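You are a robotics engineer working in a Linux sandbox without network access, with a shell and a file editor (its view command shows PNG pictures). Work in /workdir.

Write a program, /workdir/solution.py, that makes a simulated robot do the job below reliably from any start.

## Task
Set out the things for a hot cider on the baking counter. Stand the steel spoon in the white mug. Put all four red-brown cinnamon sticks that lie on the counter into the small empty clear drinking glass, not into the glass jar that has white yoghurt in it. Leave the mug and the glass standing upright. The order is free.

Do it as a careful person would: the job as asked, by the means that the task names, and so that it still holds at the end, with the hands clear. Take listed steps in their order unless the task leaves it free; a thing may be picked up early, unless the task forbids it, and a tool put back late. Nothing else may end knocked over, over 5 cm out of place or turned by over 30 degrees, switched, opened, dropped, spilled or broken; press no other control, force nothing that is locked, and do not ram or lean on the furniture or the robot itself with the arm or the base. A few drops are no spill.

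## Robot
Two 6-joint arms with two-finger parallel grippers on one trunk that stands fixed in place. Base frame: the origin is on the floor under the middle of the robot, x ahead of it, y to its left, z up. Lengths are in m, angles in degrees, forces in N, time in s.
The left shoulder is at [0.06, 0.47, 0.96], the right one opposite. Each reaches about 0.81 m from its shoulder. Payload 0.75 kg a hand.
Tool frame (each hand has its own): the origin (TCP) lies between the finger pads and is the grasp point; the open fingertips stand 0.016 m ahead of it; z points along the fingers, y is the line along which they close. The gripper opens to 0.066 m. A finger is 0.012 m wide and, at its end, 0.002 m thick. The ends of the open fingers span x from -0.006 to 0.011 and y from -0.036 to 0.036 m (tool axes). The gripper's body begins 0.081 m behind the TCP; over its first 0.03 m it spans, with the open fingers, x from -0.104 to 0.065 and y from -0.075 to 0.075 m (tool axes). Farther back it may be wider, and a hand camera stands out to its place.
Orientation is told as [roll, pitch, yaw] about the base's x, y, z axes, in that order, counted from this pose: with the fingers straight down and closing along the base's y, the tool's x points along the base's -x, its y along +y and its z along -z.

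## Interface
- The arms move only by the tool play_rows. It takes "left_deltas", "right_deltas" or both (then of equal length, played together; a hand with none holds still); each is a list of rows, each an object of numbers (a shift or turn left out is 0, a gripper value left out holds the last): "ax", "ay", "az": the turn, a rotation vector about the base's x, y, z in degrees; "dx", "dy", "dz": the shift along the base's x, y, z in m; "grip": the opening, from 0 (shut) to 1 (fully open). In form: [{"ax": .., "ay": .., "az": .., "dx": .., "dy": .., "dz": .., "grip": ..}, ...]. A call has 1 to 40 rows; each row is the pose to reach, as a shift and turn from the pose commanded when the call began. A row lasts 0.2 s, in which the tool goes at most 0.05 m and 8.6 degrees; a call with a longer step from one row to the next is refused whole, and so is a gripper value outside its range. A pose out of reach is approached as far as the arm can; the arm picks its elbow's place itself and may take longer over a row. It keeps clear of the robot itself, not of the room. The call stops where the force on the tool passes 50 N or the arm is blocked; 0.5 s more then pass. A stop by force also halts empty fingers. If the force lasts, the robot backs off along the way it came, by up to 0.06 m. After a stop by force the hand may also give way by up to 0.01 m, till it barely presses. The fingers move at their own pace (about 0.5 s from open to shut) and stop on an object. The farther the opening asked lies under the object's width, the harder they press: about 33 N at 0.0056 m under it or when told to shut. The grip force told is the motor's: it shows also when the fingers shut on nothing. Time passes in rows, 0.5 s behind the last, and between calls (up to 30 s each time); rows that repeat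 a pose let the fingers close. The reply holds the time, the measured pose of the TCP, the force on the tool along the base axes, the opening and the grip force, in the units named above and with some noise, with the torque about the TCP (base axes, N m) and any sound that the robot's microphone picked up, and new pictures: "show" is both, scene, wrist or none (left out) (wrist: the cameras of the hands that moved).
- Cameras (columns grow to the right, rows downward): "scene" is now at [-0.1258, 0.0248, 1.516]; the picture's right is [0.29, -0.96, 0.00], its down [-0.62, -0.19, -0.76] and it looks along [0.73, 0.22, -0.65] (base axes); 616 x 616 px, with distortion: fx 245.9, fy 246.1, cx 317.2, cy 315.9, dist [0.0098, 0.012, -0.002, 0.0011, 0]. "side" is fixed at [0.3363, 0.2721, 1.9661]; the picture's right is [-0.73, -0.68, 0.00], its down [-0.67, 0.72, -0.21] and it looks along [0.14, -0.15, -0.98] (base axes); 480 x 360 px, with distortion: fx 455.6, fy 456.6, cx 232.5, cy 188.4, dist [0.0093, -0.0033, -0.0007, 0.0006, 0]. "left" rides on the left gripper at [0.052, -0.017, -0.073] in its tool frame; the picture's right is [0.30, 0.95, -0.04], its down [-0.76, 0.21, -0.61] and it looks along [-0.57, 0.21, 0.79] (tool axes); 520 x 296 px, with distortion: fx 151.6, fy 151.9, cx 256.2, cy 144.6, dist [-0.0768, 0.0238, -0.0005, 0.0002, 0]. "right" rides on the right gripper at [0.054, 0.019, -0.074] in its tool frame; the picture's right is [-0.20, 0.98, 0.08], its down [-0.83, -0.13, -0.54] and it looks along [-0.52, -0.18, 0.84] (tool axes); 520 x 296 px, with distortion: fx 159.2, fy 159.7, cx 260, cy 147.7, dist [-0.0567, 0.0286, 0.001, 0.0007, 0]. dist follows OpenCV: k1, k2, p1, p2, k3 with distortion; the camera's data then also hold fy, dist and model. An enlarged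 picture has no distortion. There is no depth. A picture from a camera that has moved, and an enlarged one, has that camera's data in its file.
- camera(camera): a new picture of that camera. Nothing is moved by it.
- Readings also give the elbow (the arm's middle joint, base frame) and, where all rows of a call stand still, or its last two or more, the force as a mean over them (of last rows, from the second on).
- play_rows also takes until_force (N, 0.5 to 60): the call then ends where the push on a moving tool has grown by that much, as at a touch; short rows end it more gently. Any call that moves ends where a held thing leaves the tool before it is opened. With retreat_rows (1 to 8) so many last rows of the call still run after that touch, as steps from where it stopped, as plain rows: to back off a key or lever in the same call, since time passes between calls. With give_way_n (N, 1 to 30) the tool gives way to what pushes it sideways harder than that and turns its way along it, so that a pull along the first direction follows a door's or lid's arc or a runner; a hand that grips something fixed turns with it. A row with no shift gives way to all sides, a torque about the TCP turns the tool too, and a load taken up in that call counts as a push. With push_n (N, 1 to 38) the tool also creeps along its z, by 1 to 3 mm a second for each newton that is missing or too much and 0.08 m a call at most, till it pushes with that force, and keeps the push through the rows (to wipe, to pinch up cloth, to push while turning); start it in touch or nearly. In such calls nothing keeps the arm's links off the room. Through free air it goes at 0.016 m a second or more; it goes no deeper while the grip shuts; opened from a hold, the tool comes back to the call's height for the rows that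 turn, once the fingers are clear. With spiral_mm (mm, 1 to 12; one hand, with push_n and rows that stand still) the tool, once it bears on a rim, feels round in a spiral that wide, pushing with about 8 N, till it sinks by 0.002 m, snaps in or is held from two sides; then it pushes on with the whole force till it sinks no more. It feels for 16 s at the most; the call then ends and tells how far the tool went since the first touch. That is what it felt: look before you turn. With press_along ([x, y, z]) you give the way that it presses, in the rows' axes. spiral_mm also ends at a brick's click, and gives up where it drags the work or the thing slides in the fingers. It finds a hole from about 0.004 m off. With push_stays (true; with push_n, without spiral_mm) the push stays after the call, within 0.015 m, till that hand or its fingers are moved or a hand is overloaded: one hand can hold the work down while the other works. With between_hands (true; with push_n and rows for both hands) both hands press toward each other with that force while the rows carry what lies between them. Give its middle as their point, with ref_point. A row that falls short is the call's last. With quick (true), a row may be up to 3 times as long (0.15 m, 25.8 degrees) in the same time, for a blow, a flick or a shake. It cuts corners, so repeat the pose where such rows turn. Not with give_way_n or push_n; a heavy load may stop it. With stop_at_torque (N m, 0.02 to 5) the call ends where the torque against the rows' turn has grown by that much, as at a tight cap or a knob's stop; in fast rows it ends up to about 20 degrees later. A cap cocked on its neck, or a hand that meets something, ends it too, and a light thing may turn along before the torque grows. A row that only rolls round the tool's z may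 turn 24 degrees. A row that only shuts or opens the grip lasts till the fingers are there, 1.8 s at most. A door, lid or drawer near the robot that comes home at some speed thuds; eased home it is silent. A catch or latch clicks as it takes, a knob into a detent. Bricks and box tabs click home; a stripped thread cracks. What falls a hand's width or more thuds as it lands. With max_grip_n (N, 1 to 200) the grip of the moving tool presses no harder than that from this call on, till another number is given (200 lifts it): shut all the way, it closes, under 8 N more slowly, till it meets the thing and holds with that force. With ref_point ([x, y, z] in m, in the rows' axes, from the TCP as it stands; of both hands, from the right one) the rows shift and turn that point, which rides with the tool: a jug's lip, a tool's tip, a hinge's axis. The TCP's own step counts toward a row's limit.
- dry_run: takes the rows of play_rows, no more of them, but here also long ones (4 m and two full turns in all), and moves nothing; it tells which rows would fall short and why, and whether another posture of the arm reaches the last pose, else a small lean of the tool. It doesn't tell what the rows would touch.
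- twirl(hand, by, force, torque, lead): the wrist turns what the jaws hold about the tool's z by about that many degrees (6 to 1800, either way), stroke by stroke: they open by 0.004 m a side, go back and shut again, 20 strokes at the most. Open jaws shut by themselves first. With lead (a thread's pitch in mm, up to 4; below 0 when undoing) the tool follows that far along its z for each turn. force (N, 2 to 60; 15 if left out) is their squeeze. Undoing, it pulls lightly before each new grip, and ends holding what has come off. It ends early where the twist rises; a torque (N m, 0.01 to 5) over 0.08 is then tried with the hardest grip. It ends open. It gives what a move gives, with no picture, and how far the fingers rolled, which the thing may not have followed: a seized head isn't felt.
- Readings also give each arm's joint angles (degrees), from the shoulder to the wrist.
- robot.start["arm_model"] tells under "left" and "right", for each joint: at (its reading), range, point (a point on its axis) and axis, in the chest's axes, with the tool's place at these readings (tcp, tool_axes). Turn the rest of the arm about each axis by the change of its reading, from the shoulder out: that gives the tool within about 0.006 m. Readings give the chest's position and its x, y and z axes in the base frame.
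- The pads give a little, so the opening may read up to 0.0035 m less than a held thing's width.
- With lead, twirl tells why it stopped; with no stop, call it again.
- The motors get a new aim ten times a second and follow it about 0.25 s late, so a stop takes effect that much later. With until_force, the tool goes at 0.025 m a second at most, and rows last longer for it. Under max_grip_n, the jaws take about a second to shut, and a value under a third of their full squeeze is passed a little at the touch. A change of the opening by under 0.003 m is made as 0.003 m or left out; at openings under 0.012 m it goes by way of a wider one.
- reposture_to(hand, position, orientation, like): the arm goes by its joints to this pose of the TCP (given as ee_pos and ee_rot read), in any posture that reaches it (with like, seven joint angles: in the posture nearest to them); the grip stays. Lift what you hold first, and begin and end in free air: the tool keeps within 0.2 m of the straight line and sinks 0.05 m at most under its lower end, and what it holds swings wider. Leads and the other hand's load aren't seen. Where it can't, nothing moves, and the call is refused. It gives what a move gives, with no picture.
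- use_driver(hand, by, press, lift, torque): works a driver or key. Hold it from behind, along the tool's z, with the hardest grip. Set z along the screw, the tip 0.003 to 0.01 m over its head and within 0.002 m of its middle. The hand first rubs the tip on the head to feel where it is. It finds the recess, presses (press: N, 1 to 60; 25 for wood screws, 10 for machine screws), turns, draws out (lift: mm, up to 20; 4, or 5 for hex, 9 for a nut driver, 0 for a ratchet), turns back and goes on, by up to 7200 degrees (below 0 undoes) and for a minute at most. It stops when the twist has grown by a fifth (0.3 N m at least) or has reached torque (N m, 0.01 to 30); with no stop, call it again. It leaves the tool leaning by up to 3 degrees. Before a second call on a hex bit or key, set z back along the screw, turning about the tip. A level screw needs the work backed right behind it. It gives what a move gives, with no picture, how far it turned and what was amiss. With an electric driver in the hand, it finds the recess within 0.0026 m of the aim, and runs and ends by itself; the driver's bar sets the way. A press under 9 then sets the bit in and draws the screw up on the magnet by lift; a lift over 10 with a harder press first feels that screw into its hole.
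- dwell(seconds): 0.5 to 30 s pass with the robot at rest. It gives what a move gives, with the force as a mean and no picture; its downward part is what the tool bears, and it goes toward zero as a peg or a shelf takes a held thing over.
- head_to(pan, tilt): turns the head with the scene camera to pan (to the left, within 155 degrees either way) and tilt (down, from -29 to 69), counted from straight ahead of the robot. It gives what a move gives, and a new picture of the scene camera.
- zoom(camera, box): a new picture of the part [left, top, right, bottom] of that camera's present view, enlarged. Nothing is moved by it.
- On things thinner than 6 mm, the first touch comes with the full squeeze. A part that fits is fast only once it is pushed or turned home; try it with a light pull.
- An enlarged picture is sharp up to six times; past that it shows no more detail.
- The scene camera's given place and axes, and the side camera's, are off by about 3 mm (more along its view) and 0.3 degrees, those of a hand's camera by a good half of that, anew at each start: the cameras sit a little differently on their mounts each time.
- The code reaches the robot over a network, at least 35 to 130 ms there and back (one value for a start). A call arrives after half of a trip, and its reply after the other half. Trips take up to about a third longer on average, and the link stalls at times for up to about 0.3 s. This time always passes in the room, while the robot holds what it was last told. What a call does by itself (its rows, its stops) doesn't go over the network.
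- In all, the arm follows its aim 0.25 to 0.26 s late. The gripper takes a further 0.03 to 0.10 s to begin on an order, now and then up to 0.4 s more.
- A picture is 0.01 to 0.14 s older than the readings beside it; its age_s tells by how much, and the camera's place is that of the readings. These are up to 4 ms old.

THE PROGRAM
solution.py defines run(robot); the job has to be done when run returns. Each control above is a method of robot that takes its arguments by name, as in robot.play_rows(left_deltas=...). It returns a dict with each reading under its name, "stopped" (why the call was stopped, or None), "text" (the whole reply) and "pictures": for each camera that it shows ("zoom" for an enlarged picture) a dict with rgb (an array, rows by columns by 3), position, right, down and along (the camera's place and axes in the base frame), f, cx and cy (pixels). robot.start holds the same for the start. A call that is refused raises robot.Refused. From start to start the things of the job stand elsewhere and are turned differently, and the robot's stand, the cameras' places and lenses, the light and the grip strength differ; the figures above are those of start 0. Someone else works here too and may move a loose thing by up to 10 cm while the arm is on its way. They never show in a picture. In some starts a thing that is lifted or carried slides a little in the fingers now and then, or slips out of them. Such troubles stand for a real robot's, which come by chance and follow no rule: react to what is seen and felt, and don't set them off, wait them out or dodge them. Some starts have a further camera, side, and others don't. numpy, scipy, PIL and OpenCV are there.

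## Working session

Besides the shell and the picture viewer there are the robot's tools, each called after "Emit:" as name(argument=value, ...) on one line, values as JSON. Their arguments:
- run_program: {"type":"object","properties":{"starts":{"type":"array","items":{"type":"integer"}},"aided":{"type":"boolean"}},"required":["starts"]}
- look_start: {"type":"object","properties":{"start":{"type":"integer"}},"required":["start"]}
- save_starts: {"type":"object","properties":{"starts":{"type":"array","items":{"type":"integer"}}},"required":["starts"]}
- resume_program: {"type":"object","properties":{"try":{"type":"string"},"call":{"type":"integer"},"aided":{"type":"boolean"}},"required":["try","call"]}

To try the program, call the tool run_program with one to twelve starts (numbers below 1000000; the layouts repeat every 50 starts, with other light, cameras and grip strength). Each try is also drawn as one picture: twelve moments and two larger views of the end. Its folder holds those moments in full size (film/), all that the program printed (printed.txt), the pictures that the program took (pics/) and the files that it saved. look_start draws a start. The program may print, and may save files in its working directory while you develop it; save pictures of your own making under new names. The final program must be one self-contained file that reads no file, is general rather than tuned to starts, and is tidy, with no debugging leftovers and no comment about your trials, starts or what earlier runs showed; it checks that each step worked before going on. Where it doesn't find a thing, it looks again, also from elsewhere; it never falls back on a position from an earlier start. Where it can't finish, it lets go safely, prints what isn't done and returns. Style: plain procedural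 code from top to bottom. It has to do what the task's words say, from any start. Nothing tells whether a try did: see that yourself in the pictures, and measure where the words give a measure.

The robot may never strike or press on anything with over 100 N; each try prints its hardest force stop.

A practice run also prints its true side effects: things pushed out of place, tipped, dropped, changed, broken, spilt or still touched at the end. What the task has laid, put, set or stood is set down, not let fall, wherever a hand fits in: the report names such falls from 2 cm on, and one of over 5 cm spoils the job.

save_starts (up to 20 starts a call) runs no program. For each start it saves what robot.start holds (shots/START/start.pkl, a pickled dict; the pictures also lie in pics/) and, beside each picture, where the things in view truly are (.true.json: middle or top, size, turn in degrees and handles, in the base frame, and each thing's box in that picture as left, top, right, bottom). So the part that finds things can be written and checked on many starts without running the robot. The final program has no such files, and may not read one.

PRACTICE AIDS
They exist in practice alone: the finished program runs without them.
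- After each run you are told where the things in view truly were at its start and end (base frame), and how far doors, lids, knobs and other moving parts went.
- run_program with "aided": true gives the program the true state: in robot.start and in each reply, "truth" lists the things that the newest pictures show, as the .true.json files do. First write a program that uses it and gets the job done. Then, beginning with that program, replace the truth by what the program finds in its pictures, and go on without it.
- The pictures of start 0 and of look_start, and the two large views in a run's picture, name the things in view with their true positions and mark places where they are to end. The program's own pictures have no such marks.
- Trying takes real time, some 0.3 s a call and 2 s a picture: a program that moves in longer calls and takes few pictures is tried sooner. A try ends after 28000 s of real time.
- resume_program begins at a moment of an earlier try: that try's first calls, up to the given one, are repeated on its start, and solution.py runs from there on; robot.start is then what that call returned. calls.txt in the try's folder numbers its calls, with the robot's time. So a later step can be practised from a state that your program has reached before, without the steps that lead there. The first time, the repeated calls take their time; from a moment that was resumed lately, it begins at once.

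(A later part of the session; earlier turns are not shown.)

```bash
cd /workdir; cat src/20_find.py src/30_arms.py
```

```text
# ---------------------------------------------------------------- finding things

# Outlines of the flat things: share of the length, share of the width, height, and the outward direction.
OUTLINES = {
    "stick": np.array([[u, side / 2, 0.005, 0, side] for u in np.linspace(-0.42, 0.42, 9) for side in (-1, 1)]
                      + [[end / 2, v, 0.005, end, 0] for v in (-0.2, 0, 0.2) for end in (-1, 1)]),
    "spoon": np.array([[u, side * (0.115 - 0.16 * u), 0.0015, 0, side]
                       for u in np.linspace(-0.47, 0.15, 11) for side in (-1, 1)]
                      + [[-0.5, v, 0.0015, -1, 0] for v in (-0.1, 0, 0.1)]
                      + [[0.345 + 0.155 * x, y / 2, 0.007, x, y] for x, y, _ in unit(np.linspace(-140, 140, 15))]),
}
USUAL_SIZES = {"stick": np.array([0.071, 0.012]), "spoon": np.array([0.187, 0.04]),
               "glass": np.array([0.0315, 0.091]), "mug": np.array([0.04, 0.1])}
FLAT_LAYERS = {"stick": "red", "spoon": "pale"}


def edge(camera, layer, places, outward, reach, full):
    """How clearly a layer drops across an outline, from -1 to 1."""
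    drop = probe(camera, layer, places - reach * outward) - probe(camera, layer, places + reach * outward)
    return np.tanh(drop / full).mean(-1)


def flat_outline(camera, kind, rows):
    """Outline points and outward directions for rows of x, y, yaw, length and width."""
    u, v, height, out_u, out_v = OUTLINES[kind].T[..., None]
    x, y, yaw, long, wide = rows.T[..., None]
    along, across = unit(yaw), unit(yaw + 90)
    places = points(x, y, FLOOR) + along * u * long[..., None] + across * v * wide[..., None] + UP * height
    outward, rays = along * out_u + across * out_v, places - camera["position"]
    if kind == "stick":  # The camera sees the upper edge of a far side and the lower edge of a near one.
        places[..., 2] -= 0.0033 * np.tanh(2 * (rays * outward).sum(-1) / rays[..., 2])
    return places, outward


def find_flat(view, kind, allowed, count):
    """The best matches for a stick or the spoon that lies within the mask allowed of a top view."""
    layer, size = FLAT_LAYERS[kind], USUAL_SIZES[kind]
    seeds = ground(view, FLOOR + 0.004)[::3, ::3][(allowed & (view[layer] - blur(view[layer], 12) > 0.06))[::3, ::3]]
    yaws = np.arange(0, 180, 10) if kind == "stick" else np.arange(0, 360, 4)
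    rows = np.column_stack([np.repeat(seeds[:, :2], len(yaws), 0), np.tile(yaws, len(seeds)),
                            np.tile(size, (len(seeds) * len(yaws), 1))])
    for share in (-0.33, 0.33, -0.17, 0.17):
        rows = rows[probe(view, layer, points(*rows.T[:2], FLOOR + 0.004) + unit(rows[:, 2]) * share * size[0]) > 0.1]

    def rate(rows, reach):
        places, outward = flat_outline(view, kind, rows)
        on_wood = np.minimum(probe(view, "wood", places + 0.009 * outward).mean(-1) / 0.6, 1)
        odd_size = np.maximum(abs(rows[:, 3:] / size - 1) - [0.14, 0.4], 0).sum(-1)
        return edge(view, layer, places, outward, reach, 0.25) * on_wood - 2 * odd_size

    scores, found = rate(rows, 0.004), []
    while len(found) < count and len(rows) and scores.max() > 0.35:
        fit, score = search(lambda tries: rate(tries, 0.0018), rows[scores.argmax()], [0.003, 0.003, 3, 0.005, 0.002])
        centre = points(*fit[:2], FLOOR)
        found.append({"kind": kind, "centre": centre, "yaw": fit[2], "length": fit[3], "width": fit[4], "score": score})
        gap = points(*rows.T[:2], FLOOR) - centre
        others = (abs(gap @ unit(fit[2])) > 0.6 * size[0]) | (abs(gap @ unit(fit[2] + 90)) > 0.65 * size[1])
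        others[scores.argmax()] = False
        rows, scores = rows[others], scores[others]
    return sorted(found, key=lambda thing: -thing["score"])


def refind_flat(camera, thing):
    """A stick or the spoon as a hand camera sees it, close to where it should be."""
    kind, size = thing["kind"], 2 * int(500 * thing["length"]) + 100
    view = add_layers(top_view([camera], thing["centre"], (size, size)), True)

    def rate(rows, reach):
        return edge(view, FLAT_LAYERS[kind], *flat_outline(view, kind, rows), reach, 0.25)

    guess = [*thing["centre"][:2], thing["yaw"], thing["length"], thing["width"]]
    guess, _ = search(lambda rows: rate(rows, 0.005), guess, [0.005, 0.005, 3, 0, 0])
    fit, score = search(lambda rows: rate(rows, 0.0025), guess, [0.002, 0.002, 1, 0, 0])
    return dict(thing, centre=points(*fit[:2], FLOOR), yaw=fit[2], score=score)


def on_vessel(camera, rows, angles, widths, heights):
    """Points and outward directions on vessels (rows of x, y, radius, height); angle 0 faces the camera."""
    x, y, radius, height = rows.T[..., None]
    outward = unit(heading(camera["position"] - points(x, y, 0)) + angles)
    return points(x, y, FLOOR + height * heights) + outward * (radius * widths)[..., None], outward


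def rim_score(camera, kind, rows, reach):
    """The glass's rim shows as a dark line, the mug's as a bright band."""
    if kind == "glass":
        rim, _ = on_vessel(camera, rows, np.linspace(-150, 150, 26), 0.965, 1)
        return np.tanh(probe(camera, "line" if reach < 0.002 else "near line", rim) / 0.5).mean(-1)
    angles = np.arange(0, 360, 20)
    outside = edge(camera, "white", *on_vessel(camera, rows, angles[5:14], 1, 1), reach, 0.25)
    return 0.3 * outside - 0.7 * edge(camera, "light", *on_vessel(camera, rows, angles, 0.89, 1), reach, 0.15)


def vessel_score(camera, kind, rows, reach):
    """Rates the rim, the sides and the foot of the glass or the mug."""
    sides, levels, front = np.repeat([-90, 90], 5), np.tile(np.linspace(0.15, 0.85, 5), 2), np.linspace(-75, 75, 11)
    rim = rim_score(camera, kind, rows, reach)
    if kind == "glass":
        walls = edge(camera, "white", *on_vessel(camera, rows, sides, 0.86 + 0.14 * levels, levels), reach, 0.15)
        foot = edge(camera, "pale", *on_vessel(camera, rows, front, 0.85, 0.045), 0.005, 0.1)
        filled = probe(camera, "white", on_vessel(camera, rows, front, 0.5, 0.1)[0]) > 0.55
        return 0.65 * rim + 0.2 * walls + 0.15 * foot - 0.3 * filled.mean(-1)
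    walls = edge(camera, "white", *on_vessel(camera, rows, sides, 1, levels), reach, 0.3)
    foot = edge(camera, "white", *on_vessel(camera, rows, front, 1, 0.06), reach, 0.5)
    body = probe(camera, "white", on_vessel(camera, rows, front, 1, np.resize([0.75, 0.15, 0.9], 11))[0])
    return (0.5 * rim + 0.2 * walls + 0.3 * foot) * np.clip(body / 0.5, 0, 1).mean(-1)


def find_vessel(view, kind, allowed, size=None):
    """The best match for the glass or the mug that stands within the mask allowed; size fixes radius and height."""
    known = size is not None
    size = size if known else USUAL_SIZES[kind]
    spots = ground(view, FLOOR)[::4, ::4][allowed[::4, ::4]]
    rows = np.vstack([np.column_stack([spots[:, :2], np.tile(size * scale, (len(spots), 1))])
                      for scale in ([1] if known else [0.94, 1, 1.06])])
    near_rim = on_vessel(view, rows, np.array([-50, 0, 50]), 0.965, 1)[0]
    rows = rows[np.argsort(-np.median(probe(view, "near line" if kind == "glass" else "white", near_rim), 1))[:25000]]
    scores, fits = vessel_score(view, kind, rows, 0.004), []
    for _ in range(5):
        guess = rows[scores.argmax()]
        spread = [0.004, 0.003, 0, 0] if known else [0.004, 0.003, 0.0015, 0.004]
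        fits.append(search(lambda tries: vessel_score(view, kind, tries, 0.0015)
                           - 2 * np.maximum(abs(tries[:, 2:] / size - 1) - 0.13, 0).sum(-1), guess, spread))
        scores[length(rows[:, :2] - guess[:2]) < 0.007] = -1
    fit, score = max(fits, key=lambda result: result[1])
    return {"kind": kind, "centre": points(*fit[:2], FLOOR), "size": fit[2:], "score": score}


def measure_glass(camera, glass):
    """Slides the rim along its line of sight till the thin line round the glass's inner bottom fits as well."""
    eye, rim = camera["position"], glass["centre"] + UP * glass["size"][1]
    heights = np.arange(0.078, 0.106, 0.0003)
    scale = (eye[2] - FLOOR - heights) / (eye[2] - rim[2])
    rows = np.column_stack([(eye + np.outer(scale, rim - eye))[:, :2], glass["size"][0] * scale, heights])
    camera["grey"] = np.log(blur(camera["rgb"].mean(-1), 0.6) + 4)
    arc, outward = on_vessel(camera, rows, np.linspace(140, 220, 49), 0.76, 0.062)
    beside = np.minimum(probe(camera, "grey", arc + 0.002 * outward), probe(camera, "grey", arc - 0.002 * outward))
    scores = np.tanh((beside - probe(camera, "grey", arc)) / 0.08).mean(-1) - ((heights - 0.091) / 0.03) ** 2
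    best = rows[scores.argmax()]
    return dict(glass, centre=points(*best[:2], FLOOR), size=best[2:])


def refind_vessel(camera, vessel):
    """The glass or the mug by its rim as a hand camera sees it, close to where it should be."""
    view = add_layers(top_view([camera], vessel["centre"] + UP * vessel["size"][1], (160, 160)), True)
    guess = [*vessel["centre"][:2], *vessel["size"]]
    guess, _ = search(lambda rows: rim_score(view, vessel["kind"], rows, 0.003), guess, [0.005, 0.005, 0, 0])
    fit, score = search(lambda rows: rim_score(view, vessel["kind"], rows, 0.0015), guess, [0.002, 0.002, 0, 0])
    return dict(vessel, centre=points(*fit[:2], FLOOR), score=score)


def room_from_sticks(camera, places):
    """How far at least these places are from anything that the camera sees red."""
    camera["apart"] = ndimage.distance_transform_edt(blur(camera["red"], 1.5) < 0.17)
    return probe(camera, "apart", places) * ((places - camera["position"]) @ camera["along"]) / camera["f"]


def find_handle(view, mug):
    """Where the mug's handle may be: the directions in which no wood shows through its place."""
    out, up = np.array([[1.3, 0.82], [1.65, 0.8], [1.85, 0.62], [1.85, 0.42], [1.65, 0.27], [1.3, 0.25]]).T[..., None]
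    handles = mug["centre"] + unit(np.arange(0, 360, 6))[:, None] * out * mug["size"][0] + UP * up * mug["size"][1]
    return handles[probe(view, "wood", handles).mean(-1) < 0.3, 1]


def find_front(view):
    """For each pixel of the top view, how far behind the counter's front edge it lies."""
    rows, ys = combinations(np.arange(0.17, 0.56, 0.004), np.arange(-0.3, 0.3, 0.01)), np.linspace(-0.4, 0.4, 41)
    lines = points(rows[:, :1] + rows[:, 1:] * ys, ys, FLOOR)
    scores = sum(edge(view, "wood", lines, unit(180), reach, 1) for reach in (0.005, 0.015, 0.06))
    offset, slope = rows[scores.argmax()]
    places = ground(view, FLOOR)
    return places[..., 0] - offset - slope * places[..., 1] - 0.03


def disc(size):
    return cv2.getStructuringElement(cv2.MORPH_ELLIPSE, (size, size))


def bare_counter(view, behind):
    """The wood that hangs together with the counter's front, without things of a like colour."""
    sharp = sum(np.hypot(*np.gradient(blur(view[layer], 1))) / limit for layer, limit in (("light", 0.09), ("pale", 0.09)))
    plain = cv2.erode(np.uint8((blur(view["wood"], 1.5) > 0.5) & (sharp < 1) & (behind > -0.01)), disc(9))
    labels, count = ndimage.label(plain)
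    keep = (np.bincount(labels.ravel()) > 20000) | (np.bincount(labels[behind < 0.02], minlength=count + 1) > 0)
    keep[0] = False
    return (cv2.dilate(np.uint8(keep[labels]), disc(11)) > 0) & (behind > 0)


# ---------------------------------------------------------------- the arms

HANDS = ("left", "right")
SHOULDERS = {"left": np.array([0.06, 0.47, 0.96]), "right": np.array([0.06, -0.47, 0.96])}
UPPER_ARM, UPPER_ARM_BEND, FOREARM = np.hypot(0.06, 0.3), np.degrees(np.arctan2(0.06, 0.3)), 0.3
WRIST_TO_TIP, TCP_TO_TIP, FULL_OPENING = 0.216, 0.016, 0.066
JOINT_LIMITS = np.array([[-150, -95, 26, -165, 14, -170], [150, 67, 170, 165, 123, 170]])
EASY_JOINTS = np.array([[-100, -70, 50, -120, 30, -158], [100, 55, 155, 120, 110, 158]])


def about(axis, angle):
    """Rotation matrices about the y (1) or z (2) axis."""
    a, b, angle = (axis + 1) % 3, (axis + 2) % 3, np.radians(angle)
    turn = np.zeros(np.shape(angle) + (3, 3))
    turn[..., axis, axis] = 1
    turn[..., a, a] = turn[..., b, b] = np.cos(angle)
    turn[..., b, a], turn[..., a, b] = np.sin(angle), -np.sin(angle)
    return turn


def tool_turn(bearing, tilt, roll):
    """Tool axes with the fingers raised by tilt from straight down toward a bearing; at roll 0 the camera is below."""
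    return about(2, bearing) @ about(1, 180 - tilt) @ about(2, roll)


def forward(hand, joints):
    """Fingertip, tool axes and elbow of the ideal arm."""
    waist, shoulder, elbow, twist, bend, roll = np.moveaxis(joints, -1, 0)
    elbow_place = SHOULDERS[hand] + UPPER_ARM * (about(2, waist) @ about(1, shoulder + UPPER_ARM_BEND))[..., 2]
    forearm = about(2, waist) @ about(1, shoulder + elbow)
    turn = forearm @ about(2, twist) @ about(1, bend) @ about(2, roll)
    return elbow_place + FOREARM * forearm[..., 2] + WRIST_TO_TIP * turn[..., 2], turn, elbow_place


def inverse(hand, tip, turn):
    """Joints of the ideal arm; a pose out of reach gives a stretched elbow, which is beyond JOINT_LIMITS."""
    wrist = tip - WRIST_TO_TIP * turn[..., 2] - SHOULDERS[hand]
    fold = np.arccos(np.clip((length(wrist) ** 2 - UPPER_ARM ** 2 - FOREARM ** 2) / (2 * UPPER_ARM * FOREARM), -1, 1))
    lean = np.arccos(wrist[..., 2] / length(wrist)) - np.arctan2(FOREARM * np.sin(fold), UPPER_ARM + FOREARM * np.cos(fold))
    rest = np.swapaxes(about(2, heading(wrist)) @ about(1, np.degrees(lean + fold)), -1, -2) @ turn
    return np.stack([heading(wrist), np.degrees(lean) - UPPER_ARM_BEND, np.degrees(fold) + UPPER_ARM_BEND,
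                     heading(rest[..., 2]), np.degrees(np.arccos(np.clip(rest[..., 2, 2], -1, 1))),
                     heading(rest[..., 2, :] * [-1, 1, 1])], -1)


def strain(joints):
    """Cost of a posture: none well within the joints' ranges, infinite beyond them."""
    near = np.maximum((joints[..., None, :] - EASY_JOINTS) / (JOINT_LIMITS - EASY_JOINTS), 0).max(-2)
    return np.where(near.max(-1) > 1, np.inf, (near ** 2) @ [1, 1, 3, 1, 2, 1])


def motor_aim(hand, joints, ways):
    """What the soft joints must be told to come to rest at joints against gravity and friction."""
    tip, turn, elbow = forward(hand, joints + np.vstack([np.zeros(6), 0.01 * np.eye(6)]))
    energy = 9.81 * (elbow + 1.2 * (tip - WRIST_TO_TIP * turn[..., 2]) + 0.064 * turn[..., 2])[:, 2]
    torque = (energy[0] - energy[1:]) / np.radians(0.01)
    friction = [0.14, 0.51, 0.22, 0.12, 0.16, 0.13] + abs(torque) * [0, 0.09, 0.05, 0, 0, 0]
    return joints - torque * [0, 0.17, 0.14, 0.8, 0.5, 0] + ways * friction


# ---------------------------------------------------------------- where the hands truly are

# All places are told in a map that the scene camera draws on a plane at the nominal height FLOOR. What lies between
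# that map and the arms' readings is unknown at first and is learned from the hand cameras and by touch.
FLOOR = 0.9
DOUBTS = {"left joints": [1.2, 0.15, 0.15, 2.2, 1.4, 2.5], "left camera": [0.0028] * 3,
          "right joints": [1.2, 0.15, 0.15, 2.2, 1.4, 2.5], "right camera": [0.0028] * 3,
          "map shift": [0.0035] * 3, "map turn": [0.55] * 3, "counter height": [0.012], "local shift": [0.002] * 3}
SIGMAS = np.concatenate(list(DOUBTS.values()))
PARTS = np.repeat(list(DOUBTS), [len(doubt) for doubt in DOUBTS.values()])
ERRORS = {"mean": np.zeros(len(SIGMAS)), "cover": np.diag(SIGMAS ** 2)}
NOW = {}


def map_errors(errors):
    """The shift, turn and scale about the scene camera that lead from the base frame to the map."""
    depth = NOW["eye"][2] - FLOOR
    return (errors[PARTS == "map shift"] + errors[PARTS == "local shift"],
            Rot.from_rotvec(errors[PARTS == "map turn"], degrees=True).as_matrix(),
            depth / (depth - errors[PARTS == "counter height"]))


def pose_of(hand, joints, errors=None):
    """Fingertips and tool axes in the map when the arm reads these joints."""
    errors = ERRORS["mean"] if errors is None else errors
    shift, twist, scale = map_errors(errors)
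    tip, turn, _ = forward(hand, joints + errors[PARTS == hand + " joints"])
    return NOW["eye"] + scale * (tip + shift - NOW["eye"]) @ twist.T, twist @ turn


def joints_for(hand, tip, turn):
    """The joint readings that bring the fingertips to a pose in the map."""
    shift, twist, scale = map_errors(ERRORS["mean"])
    joints = inverse(hand, NOW["eye"] + (tip - NOW["eye"]) @ twist / scale - shift, twist.T @ turn)
    return joints - ERRORS["mean"][PARTS == hand + " joints"]


def read_pose(hand):
    turn = Rot.from_euler("xyz", NOW[hand + "_ee_rot"], degrees=True).as_matrix() @ tool_turn(0, 0, 0)
    return NOW[hand + "_ee_pos"] + TCP_TO_TIP * turn[:, 2], turn


def joints_now(hand):
    return inverse(hand, *read_pose(hand))


def pose_now(hand):
    return pose_of(hand, joints_now(hand))


def error_effects(hand, of_camera):
    """How each unknown shifts and turns the hand's present pose, or that of its camera."""
    (tip, turn), joints, columns = pose_now(hand), joints_now(hand), []
    for step in np.diag(SIGMAS) * 0.01:
        new_tip, new_turn = pose_of(hand, joints, ERRORS["mean"] + step)
        columns.append(np.r_[new_tip - tip, Rot.from_matrix(new_turn @ turn.T).as_rotvec()] / step.sum())
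    effects = np.array(columns).T
    effects[:3, PARTS == hand + " camera"] = turn * of_camera
    return effects


def forget_local_shift():
    kept = PARTS != "local shift"
    ERRORS.update(mean=ERRORS["mean"] * kept, cover=ERRORS["cover"] * np.outer(kept, kept) + np.diag(SIGMAS ** 2 * ~kept))


def learn(effects, surprise, noise):
    """One step of a Kalman filter; a measurement that is too unlikely is left out."""
    spread = np.linalg.inv(effects @ ERRORS["cover"] @ effects.T + noise)
    if surprise @ spread @ surprise > 12 + 4 * len(surprise):
        return False
    gain = ERRORS["cover"] @ effects.T @ spread
    ERRORS.update(mean=ERRORS["mean"] + gain @ surprise, cover=ERRORS["cover"] - gain @ effects @ ERRORS["cover"])
    return True


def moved(camera, pivot, change):
    """The camera shifted by change[:3] and turned by the rotation vector change[3:] about a pivot."""
    turn = Rot.from_rotvec(change[3:]).as_matrix()
    right, down, along = (turn @ axes(camera)).T
    return dict(camera, position=pivot + change[:3] + turn @ (camera["position"] - pivot), right=right, down=down, along=along)


def in_map(hand, camera):
    """A hand camera's picture with the camera put where it truly is."""
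    (read_tip, read_turn), (tip, turn) = read_pose(hand), pose_now(hand)
    shift = tip - read_tip + turn @ ERRORS["mean"][PARTS == hand + " camera"]
    return moved(camera, read_tip, np.r_[shift, Rot.from_matrix(turn @ read_turn.T).as_rotvec()])


def grain(light, mask):
    """The wood's pattern within a mask, freed of shading and contrast."""
    def mean(image, sigma):
        return blur(image * mask, sigma) / (blur(mask, sigma) + 1e-4)

    detail = mean(light, 1.1) - mean(light, 3.3)
    return detail / np.sqrt(mean(detail ** 2, 5.5) + 1e-4)


def coarse_pair(camera, scene, factor):
    """A hand camera's picture shrunk by a factor, and the map of the bare counter blurred to go with it."""
    small = dict(camera, rgb=cv2.resize(camera["rgb"], None, fx=1 / factor, fy=1 / factor, interpolation=cv2.INTER_AREA),
                 f=camera["f"] / factor, cx=(camera["cx"] + 0.5) / factor - 0.5, cy=(camera["cy"] + 0.5) / factor - 0.5)
    view = scene["view"]
    add_layers(small, probe(view, "bare", ground(small, FLOOR)) > 0.5)
    small.update(wood=cv2.erode(small["wood"], np.ones((3, 3))) > 0, light=np.log(small["rgb"][..., 1] + np.float32(4)))
    light = blur(np.log(view["rgb"][..., 1] + 4) * view["bare"], 0.6 * factor) / (blur(view["bare"], 0.6 * factor) + 1e-4)
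    return small, dict(view, light=np.dstack([light, view["bare"]]))


def both_grains(camera, view):
    """The grain as the camera sees it and as the map foretells it, where both show wood."""
    places = ground(camera, FLOOR)
    foretold = warp(view["light"], project(view, places))
    mask = camera["wood"] & (foretold[..., 1] > 0.99)
    return grain(camera["light"], mask), grain(foretold[..., 0], mask), ndimage.binary_erosion(mask), places


def match_grain(small, view, pivot, change, stiffness):
    """Refines a change of the camera's pose till the grains agree. Returns their likeness, the change and its weight."""
    for _ in range(10):
        camera = moved(small, pivot, change)
        seen, foretold, mask, places = both_grains(camera, view)
        if mask.mean() < 0.03:
            return 0, change, stiffness
        down, right = (slope[mask] for slope in np.gradient((seen + foretold) / 2))
        x, y, depth = ((places[mask] - camera["position"]) @ axes(camera)).T
        pull = (points(right, down, -(right * x + down * y) / depth) * camera["f"] / depth[:, None]) @ axes(camera).T
        effects = np.hstack([pull, np.cross(places[mask] - pivot - change[:3], pull)])
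        misfit = (seen - foretold)[mask]
        weights = 0.28 / (1 + (misfit / 0.6) ** 2)
        weight = effects.T @ (effects * weights[:, None]) + stiffness
        change = change + 1.3 * np.linalg.solve(weight, effects.T @ (weights * misfit) - stiffness @ change)
    return np.corrcoef(seen[mask], foretold[mask])[0, 1], change, weight


def locate_hand(hand, picture, scene):
    """Learns where the hand is by matching the wood grain in its camera's picture with the map."""
    camera, pivot, effects = in_map(hand, picture), pose_now(hand)[0], error_effects(hand, True)
    noise = np.diag(np.square([0.0013] * 3 + [0.007] * 3))
    doubt = 1.5 * (effects @ ERRORS["cover"] @ effects.T + 2 * noise)
    unsure = np.trace(doubt[3:, 3:]) > np.radians(3) ** 2
    small, view = coarse_pair(camera, scene, 4)
    guesses, likeness = RANDOM.multivariate_normal(np.zeros(6), doubt, 400 if unsure else 20), []
    for guess in guesses:
        seen, foretold, mask, _ = both_grains(moved(small, pivot, guess), view)
        likeness.append((seen * foretold)[mask].sum())
    stiffness = np.linalg.inv(2 * doubt)
    best = max((match_grain(small, view, pivot, guess, stiffness)
                for guess in guesses[np.argsort(likeness)[-10 if unsure else -2:]]), key=lambda match: match[0])
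    for factor in (2, 1):
        best = match_grain(*coarse_pair(camera, scene, factor), pivot, best[1], stiffness)
    return best[0] > 0.5 and learn(effects, best[1], noise + 4 * np.linalg.inv(best[2]))
```

```bash
cd /workdir; cat src/40_plan.py src/50_survey.py
```

```text
# ---------------------------------------------------------------- planning

# The hand as balls (place in tool axes from the fingertips, radius).
BODY = np.array([[x, y, -0.111, 0.017] for x in (-0.008, 0.014) for y in (-0.064, -0.032, 0, 0.032, 0.064)]
                + [[x, y, -0.066, 0.016] for x in (-0.017, 0.017) for y in (-0.025, 0.025)]
                + [[0.056, y, -0.099, 0.015] for y in (-0.018, 0.018)]
                + [[-0.085, 0, -0.134, 0.035], [-0.045, 0, -0.15, 0.02]]
                + [[0, 0, -0.146, 0.035], [0, 0, -0.18, 0.037], [0, 0, -0.216, 0.042]])
ROOM_CORNER, ROOM_CELL, ROOM_CELLS = np.array([0.15, -0.7, FLOOR]), 0.01, (80, 140, 50)
GRASP_TILTS = {"stick": (45, 38, 30), "spoon": (15, 5, 25, -5, -15)}
VESSEL_OF = {"stick": "glass", "spoon": "mug"}
INNER_BOTTOM = 0.006


def finger_edges(gap):
    """Points along the outer edges of the fingers, which widen and thicken from their tips."""
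    return np.array([[x * (0.006 + 0.41 * back) + 0.003 - 0.05 * back, y * (gap / 2 + 0.002 + 0.42 * back), -back]
                     for back in np.arange(0, 0.051, 0.005) for x in (-1, 1) for y in (-1, 1)])


def carried(local, tip, turn):
    """Where points that ride with the tool are, for each of its poses."""
    return tip[..., None, :] + local @ np.swapaxes(turn, -1, -2)


def spine(thing):
    """Points along a stick or the spoon, with its half width at each."""
    shares = np.linspace(-0.45, 0.45, 9)
    widths = np.where(shares > 0.2, 0.018, 0.007) if thing["kind"] == "spoon" else np.full(9, 0.006)
    return thing["centre"] + np.outer(shares * thing["length"], unit(thing["yaw"])), widths


def posts_of(things):
    """Things as upright cylinders: x, y, radius and top."""
    posts = [np.zeros((0, 4))]
    for thing in things:
        if "size" in thing:
            posts.append([[*thing["centre"][:2], thing["size"][0], FLOOR + thing["size"][1]]])
            posts += [[[x, y, 0.012, z + 0.008]] for x, y, z in thing.get("handle", [])]
        else:
            places, widths = spine(thing)
            posts.append(np.column_stack([places[:, :2], widths, places[:, 2] + 0.011]))
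    return np.vstack(posts)


def tightness(room, wanted):
    return 9 * np.maximum(1 - room / wanted, 0) ** 2


def room_from_clutter(scene, places):
    return ndimage.map_coordinates(scene["room"], np.moveaxis((places - ROOM_CORNER) / ROOM_CELL, -1, 0), order=1, mode="nearest")


def room_from_things(scene, places, skip=None):
    """Distance from places to the nearest of the job's things, but for the thing skip."""
    room = np.ones(places.shape[:-1])
    for x, y, radius, top in posts_of(thing for thing in things_of(scene) if thing is not skip):
        beside, above = np.hypot(places[..., 0] - x, places[..., 1] - y) - radius, places[..., 2] - top
        room = np.minimum(room, np.where((beside > 0) & (above > 0), np.hypot(beside, above), np.maximum(beside, above)))
    return room


def crowding(scene, balls, radii, wanted):
    """Cost of balls that come nearer than wanted to anything. The map of the clutter is rough and counts for less."""
    sure = np.minimum(room_from_things(scene, balls), balls[..., 2] - FLOOR + 0.012) - radii
    rough = np.maximum(room_from_clutter(scene, balls) - radii, -0.02)
    return tightness(sure.min(-1), wanted) + 0.5 * tightness(rough.min(-1), wanted)


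def arm_balls(hand, joints):
    """The gripper's body and the forearm as balls and their radii."""
    balls = carried(BODY[:, :3], *pose_of(hand, joints))
    forearm = balls[..., -1:, :] + (forward(hand, joints)[2][..., None, :] - balls[..., -1:, :]) * [[0.2], [0.4], [0.6]]
    return np.concatenate([balls, forearm], -2), np.r_[BODY[:, 3], [0.035] * 3]


def pose_cost(scene, hand, stages, turns):
    """Cost of going straight through stages, each of which holds a place of the fingertips for each of the turns."""
    joints = np.array([joints_for(hand, tips, turns) for tips in stages])
    cost = np.where(np.ptp(joints, axis=0).max(-1) < 60, strain(joints).max(0), np.inf)
    reached = np.isfinite(cost)
    cost[reached] += crowding(scene, *arm_balls(hand, joints[:, reached]), 0.03).max(0)
    return cost


def grasp_poses(thing, centres, yaws, grasps):
    """Tool poses for grasps: rows of tilt, skew against the thing's length, and distance back from its middle."""
    tilt, skew, back = np.moveaxis(grasps, -1, 0)
    lowest_corner = np.sin(np.radians(tilt)) * np.where(tilt > 0, 0.009, -0.003)
    tips = centres - unit(yaws) * back[..., None] + UP * lowest_corner[..., None]
    return tips, tool_turn(yaws + skew, tilt, 0)


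def opening_for(skew):
    return 0.028 + 0.0003 * abs(skew)


def grasp_cost(scene, hand, thing, centres, yaws, grasps):
    """Cost of the hand's being at the counter with a thing that lies at these centres and points along these yaws."""
    tips, turns = grasp_poses(thing, centres, yaws, grasps)
    cost = pose_cost(scene, hand, [tips, tips + 0.06 * UP], turns) + (grasps[..., 1] / 17) ** 2
    reached = np.isfinite(cost)
    fingers = carried(finger_edges(opening_for(0)), tips[reached], turns[reached])
    room = np.minimum(room_from_things(scene, fingers, thing), np.maximum(room_from_clutter(scene, fingers), 0))
    cost[reached] += 0.3 * tightness(room.min(-1), 0.006)
    return cost


def load_of(thing, grasp):
    """The held thing: its free end in tool axes from the fingertips, and the direction toward that end."""
    tip, turn = grasp_poses(thing, np.zeros(3), 0, grasp * [1, 0, 1])
    return {"kind": thing["kind"], "length": thing["length"], "along": unit(0) @ turn,
            "end": (points(thing["length"] / 2, 0, 0.005) - tip) @ turn}


def load_points(load):
    """Points along the edges of the held thing, in tool axes."""
    backs = np.linspace(0, load["length"], 15)
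    widths = np.full(15, 0.006)
    if load["kind"] == "spoon":
        widths = np.interp(backs / load["length"], [0, 0.07, 0.15, 0.23, 0.31], [0.006, 0.017, 0.02, 0.017, 0.006])
    face = np.cross(load["along"], [0, 1, 0])
    return np.vstack([load["end"] - np.outer(backs, load["along"]) + np.outer(widths, [0, y, 0]) + 0.004 * x * face
                      for x in (-1, 1) for y in (-1, 1)])


def wall_room(vessel, places):
    """How far places, told from the middle of a vessel's foot, stay inside or above its wall."""
    radius, height = vessel["size"]
    out, above = length(places[..., :2]), places[..., 2] - height
    inner = radius * (0.92 + 0.17 * np.minimum(above, 0) / height if vessel["kind"] == "glass" else 0.88)
    return np.where(above > 0, np.hypot(np.maximum(np.maximum(inner - out, out - radius), 0), above), inner - out)


def rate_ends(vessel, load, turn, ends):
    """Cost of letting the load go with its free end at these places, told from the middle of the vessel's foot."""
    local = (np.vstack([finger_edges(0.012), load_points(load)]) - load["end"]) @ turn.T
    room = wall_room(vessel, ends[:, None] + local).min(-1)
    return tightness(room, 0.008) + ((ends[:, 2] - INNER_BOTTOM) / 0.02) ** 2 - 10 * room


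def put_stages(vessel, load, turns, bearings, ends):
    """The fingertips' places on the way in: short of the vessel to look into it, above it, and where they let go."""
    tips = vessel["centre"] + ends - turns @ load["end"]
    hovers = tips + UP * (vessel["size"][1] + 0.018 - ends[..., 2:])
    peeks = hovers + 0.008 * UP
    if load["kind"] == "stick":
        peeks[..., :2] = (vessel["centre"] - 0.046 * unit(bearings))[..., :2]
    return peeks, hovers, tips


def plan_put(scene, hand, load):
    """The best way for a hand to stand its load in the vessel."""
    vessel, plans = scene[VESSEL_OF[load["kind"]]], []
    bearings = np.arange(-120, 121, 4)
    ends = combinations(np.arange(-0.024, 0.025, 0.002), [0], INNER_BOTTOM + np.arange(0.002, 0.04, 0.002))
    for tilt in range(10, 91, 5):
        along = tool_turn(0, tilt, 180) @ load["along"]
        lean = np.degrees(np.arctan2(along[0], -along[2]))
        if abs(lean) < 27:
            rates, turns = rate_ends(vessel, load, tool_turn(0, tilt, 180), ends), tool_turn(bearings, tilt, 180)
            peeks, hovers, tips = put_stages(vessel, load, turns, bearings, about(2, bearings) @ ends[rates.argmin()])
            costs = pose_cost(scene, hand, [tips, hovers, peeks], turns) + rates.min() + (lean / 25) ** 2 + (bearings / 150) ** 2
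            best = costs.argmin()
            plans.append({"cost": costs[best], "turn": turns[best], "peek": peeks[best], "bearing": bearings[best], "tilt": tilt})
    return min(plans, key=lambda plan: plan["cost"], default={"cost": np.inf})


def plan_spot(vessel, load, plan, cameras):
    """Where in the vessel the load goes: clear of the wall, and of the sticks that these cameras see in it."""
    across = np.arange(-0.024, 0.025, 0.002)
    ends = combinations(across, across, INNER_BOTTOM + np.arange(0.002, 0.04, 0.003))
    ends = ends[wall_room(vessel, ends) > 0.007]
    cost = rate_ends(vessel, load, plan["turn"], ends)
    if load["kind"] == "stick":
        shaft = np.linspace(ends, ends * [1, 1, 0] + UP * (vessel["size"][1] + 0.005), 16, axis=1)
        room = np.max([room_from_sticks(camera, vessel["centre"] + shaft) for camera in cameras], 0)
        cost += (tightness(room, 0.014) * (shaft[..., 2] / 0.035) ** 2).max(-1)
        cost -= 120 * np.minimum(abs(ends @ unit(plan["bearing"] + 90)), 0.009)
    return put_stages(vessel, load, plan["turn"], plan["bearing"], ends[cost.argmin()])[1:]


def end_grasps(scene, hand, thing):
    """The grasps with which a hand can stand the thing in its vessel, and what that will cost."""
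    back = thing["length"] / 2 - 0.013 if thing["kind"] == "stick" else scene["mug"]["size"][1] + 0.012 - thing["length"] / 2
    grasps = combinations(GRASP_TILTS[thing["kind"]], [0], [back])
    if (hand, thing["kind"]) not in scene:
        scene[hand, thing["kind"]] = np.array([plan_put(scene, hand, load_of(thing, grasp))["cost"] for grasp in grasps])
    return grasps, scene[hand, thing["kind"]] + ((grasps[:, 0] - grasps[0, 0]) / 15) ** 2


def direct_plans(scene, thing, centres, yaws, skews):
    """Cost, hand, yaw and grasp of the best one-handed way into the vessel from each of these places."""
    ends, costs, choices = (0, 180) if thing["kind"] == "stick" else (0,), [], []
    for hand in HANDS:
        grasps, put_costs = end_grasps(scene, hand, thing)
        index, skew, end = combinations(np.arange(len(grasps)), skews, ends).T
        grasps = grasps[index] + np.outer(skew, [0, 1, 0])
        costs.append(grasp_cost(scene, hand, thing, centres[:, None], yaws[:, None] + end, grasps) + put_costs[index])
        choices += [(hand, *choice) for choice in zip(end, grasps)]
    return [(row.min(), *choices[row.argmin()]) for row in np.hstack(costs)]


def plan_direct(scene, thing):
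    skews = (0, -12, 12, -24, 24) if thing["kind"] == "stick" else (0, -10, 10)
    cost, hand, end, grasp = direct_plans(scene, thing, thing["centre"][None], np.array([thing["yaw"]]), skews)[0]
    return {"cost": cost, "thing": thing, "hand": hand, "end": end, "grasp": grasp}


def free_places(scene, thing):
    """Centres and yaws at which the thing could lie on the bare counter between the arms."""
    x, y, yaws = combinations(np.arange(0.3, 0.6, 0.03), np.arange(-0.36, 0.37, 0.04), np.arange(0, 360, 15)).T
    places = points(x, y, FLOOR + 0.005)[:, None] + unit(yaws)[:, None] * np.linspace(-0.5, 0.5, 7)[:, None] * thing["length"]
    room = np.minimum(room_from_things(scene, places, thing), room_from_clutter(scene, places))
    free = (room > 0.035) & (probe(scene["view"], "behind", places) > 0.04)
    return points(x, y, FLOOR)[free.all(-1)], yaws[free.all(-1)]


def plan_relay(scene, thing):
    """The best way to lay a thing down elsewhere, so that it can then be taken as the vessel needs it."""
    centres, yaws = free_places(scene, thing)
    onward = np.array([plan[0] for plan in direct_plans(scene, thing, centres, yaws, (0,))])
    handy = np.argsort(onward)[:400]
    centres, yaws, onward = centres[handy], yaws[handy], onward[handy] + 2 * length(centres[handy] - thing["centre"])
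    is_stick, best = thing["kind"] == "stick", {"cost": np.inf}
    for hand in HANDS:
        for end, tilt in combinations((0, 180), (-30, -15, 0, 15, 30, 45) if is_stick else (-25, -12, 0, 12, 25)):
            grasps = combinations([tilt], (0, -15, 15, -28, 28) if is_stick else (0, -10, 10), [0.0])
            taking = grasp_cost(scene, hand, thing, thing["centre"], thing["yaw"] + end, grasps)
            if taking.min() < best["cost"] and len(centres):
                laying = onward + grasp_cost(scene, hand, thing, centres, yaws + end, grasps[0])
                cost = taking.min() + laying.min() + (tilt / (90 if is_stick else 25)) ** 2
                if cost < best["cost"]:
                    best = {"cost": cost, "thing": thing, "hand": hand, "end": end, "grasp": grasps[taking.argmin()],
                            "lay": grasp_poses(thing, centres[laying.argmin()], yaws[laying.argmin()] + end, grasps[0])}
    return best


def plan_route(scene, hand, goal, load=None):
    """Postures from the present one to a goal, arching up and toward the shoulder as far as is needed."""
    ends = np.array([joints_now(hand), goal])
    share = np.linspace(0, 1, 25)[:, None]
    arch, share = np.minimum(np.minimum(share, 1 - share) / 0.2, 1), np.clip(1.25 * share - 0.125, 0, 1)
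    tips, turns, _ = forward(hand, ends * [0, 1, 1, 1, 1, 1])
    wrists = tips - WRIST_TO_TIP * turns[..., 2]
    detours = combinations([0, 0.05, -0.05, -0.11, -0.18], [0], [0, 0.03, 0.06, 0.1, 0.15, 0.22])
    wrists = wrists[0] + share * (wrists[1] - wrists[0]) + arch * detours[:, None]
    routes = np.tile(ends[0] + share * (ends[1] - ends[0]), (len(detours), 1, 1))
    routes[..., 1:3] = inverse(hand, wrists + WRIST_TO_TIP * UP, np.eye(3))[..., 1:3]
    routes[..., 1:3] += np.maximum(min(40, *ends[:, 2]) - routes[..., 2:3], 0) * [-0.5, 1]
    raised = (routes[0, :, 1:3] - routes[..., 1:3]).sum(-1) * np.cos(np.radians(routes[..., 3]))
    routes[..., 4] = np.clip(routes[..., 4] + raised, min(30, *ends[:, 4]), max(118, *ends[:, 4]))
    between = routes[:, 2:-2]
    low = finger_edges(0.03)[::5] if load is None else np.vstack([finger_edges(0.01)[::5], load_points(load)[::7]])
    low = carried(low, *pose_of(hand, between))
    cost = crowding(scene, *arm_balls(hand, between), 0.05) + crowding(scene, low, 0, 0.05) + np.minimum(strain(between), 10) / 5
    if load is not None:  # What slips out should land on the counter, and not from high up.
        behind = probe(scene["view"], "behind", points(low[..., 0], low[..., 1], FLOOR)).mean(-1)
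        cost += 3 * np.clip(1 - behind / 0.07, 0, 1) + 3 * low[..., 2].mean(-1)
    return routes[(cost.mean(1) + 0.3 * cost.max(1) + 4 * length(detours)).argmin(), 1:]


def plan_show(scene, hand, load, put):
    """A pose on the way to the vessel in which the scene camera sees the load from the side, against bare wood."""
    x, y, bearing = combinations(np.arange(0.3, 0.62, 0.03), np.arange(-0.48, 0.49, 0.04), np.arange(-100, 101, 10)).T
    turns = tool_turn(bearing, put["tilt"], 180)
    tips = points(x, y, FLOOR + 0.06 - (put["turn"] @ load["end"])[2])
    hanging, sight, side = carried(load_points(load)[:9:2], tips, turns), heading(tips - NOW["eye"]), np.sign(SHOULDERS[hand][1])
    cost = pose_cost(scene, hand, [tips], turns) + crowding(scene, hanging, 0, 0.05)
    cost += tightness(side * (sight - bearing), 70) + 4 * (1 - probe(scene["view"], "bare", hanging).mean(-1))
    cost += 0.3 * tightness(probe(scene["view"], "behind", points(x, y, FLOOR)), 0.09) + 3 * length(tips - put["peek"])
    cost += (abs(joints_for(hand, tips, turns) - joints_for(hand, put["peek"], put["turn"])).max(-1) / 150) ** 2
    return tips[cost.argmin()], turns[cost.argmin()]


# ---------------------------------------------------------------- the scene

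def things_of(scene):
    return [scene["glass"], scene["mug"]] + scene["sticks"] + scene["spoons"]


def mark_clutter(view, scene):
    """Adds a layer to a top view that tells where the counter is hidden by something other than the job's things."""
    hidden = np.uint8((view["bare"] == 0) & (scene["view"]["behind"] > 0))
    for x, y, radius, top in posts_of(things_of(scene)):
        shell = np.vstack([points(x, y, z) + (radius + 0.005) * unit(np.arange(0, 360, 20)) for z in (FLOOR, top)])
        cv2.fillConvexPoly(hidden, cv2.convexHull(np.int32(project(view, shell))), 0)
    labels, _ = ndimage.label(hidden)
    hidden[(np.bincount(labels.ravel()) < 700)[labels]] = 0
    hidden = cv2.morphologyEx(cv2.morphologyEx(hidden, cv2.MORPH_CLOSE, disc(45)), cv2.MORPH_OPEN, disc(21))
    view["clear"] = 1 - np.float32(hidden)


def map_room(scene):
    """For each cell of the room over the counter, its distance from the clutter."""
    mark_clutter(scene["view"], scene)
    cells = ROOM_CORNER + ROOM_CELL * np.moveaxis(np.indices(ROOM_CELLS), 0, -1)
    solid = np.logical_and.accumulate(probe(scene["view"], "clear", cells) < 0.5, -1) & (cells[..., 2] < FLOOR + 0.27)
    solid[[0, -1]] = solid[:, [0, -1]] = False
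    return ROOM_CELL * (ndimage.distance_transform_edt(~solid) - 0.5)


def call(control, **arguments):
    """Calls one of the robot's controls and keeps its readings."""
    reply = control(**arguments)
    NOW.update(reply)
    return reply


def hand_picture(robot, hand):
    return pinhole(call(robot.camera, camera=hand)["pictures"][hand])


def zoom_at(robot, place, half, name="scene", camera=None):
    """An enlarged picture that takes in half a width to either side of a place; camera is that camera's whole view."""
    camera = camera or NOW["scene camera"]
    size = np.array(camera["rgb"].shape[1::-1])
    reach = size / size[1] * half * camera["f"] / ((place - camera["position"]) @ camera["along"])
    box = np.clip(np.clip(project(camera, place), 0, size) + [-reach, reach], 0, size)
    return pinhole(call(robot.zoom, camera=name, box=[int(side) for side in box.ravel()])["pictures"]["zoom"])


def look_at_vessel(robot, vessel, within, size):
    """Finds a vessel in a close picture, within a distance of where it was."""
    kind, middle = vessel["kind"], vessel["centre"] + 0.05 * UP
    camera, side = zoom_at(robot, middle, 0.09 + within), int(2000 * within) + 280
    view = top_view([camera], vessel["centre"] + 0.06 * unit(heading(middle - NOW["eye"])), (side, side))
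    add_layers(view, True)
    found = find_vessel(view, kind, length(ground(view, FLOOR) - vessel["centre"]) < within, size)
    if kind == "mug":
        return dict(found, handle=find_handle(view, found))
    return measure_glass(camera, found) if size is None else found


def survey(robot, earlier):
    """Maps the counter with the scene camera and finds the things of the job on it."""
    tiles = [zoom_at(robot, points(0.5, y, FLOOR), 0.28) for y in (0.45, 0, -0.45)]
    view = top_view(tiles, points(0.55, 0, FLOOR), (800, 1400))
    x, y, _ = np.moveaxis(ground(view, FLOOR), -1, 0)
    add_layers(view, (x > 0.4) & (x < 0.7))
    view["behind"] = find_front(view)
    view["bare"] = np.float32(bare_counter(view, view["behind"]))
    allowed, scene = (view["behind"] > -0.005) & (x < 0.82) & (abs(y) < 0.62), {"view": view}
    for kind in ("glass", "mug"):
        size = earlier[kind]["size"] if earlier else None
        scene[kind] = look_at_vessel(robot, find_vessel(view, kind, allowed, size), 0.02, size)
    glass = scene["glass"]
    shell = on_vessel(view, np.r_[glass["centre"][:2], glass["size"]], np.arange(0, 360, 10), 1, np.arange(36) % 2)[0]
    outside = cv2.fillConvexPoly(np.uint8(allowed), cv2.convexHull(np.int32(project(view, shell))), 0) > 0
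    scene["sticks"] = [stick for stick in find_flat(view, "stick", outside, 7) if stick["score"] > 0.55][:4]
    scene["spoons"] = [spoon for spoon in find_flat(view, "spoon", allowed, 2) if spoon["score"] > 0.65][:1]
    scene["sticks"] = [stick for stick in scene["sticks"] if probe(view, "bare", stick["centre"] + 0.06 * unit(np.arange(0, 360, 10))).mean() > 0.55]
    scene["room"] = map_room(scene)
    for hand in HANDS:
        forget_local_shift()
        locate_hand(hand, hand_picture(robot, hand), scene)
    return scene
```

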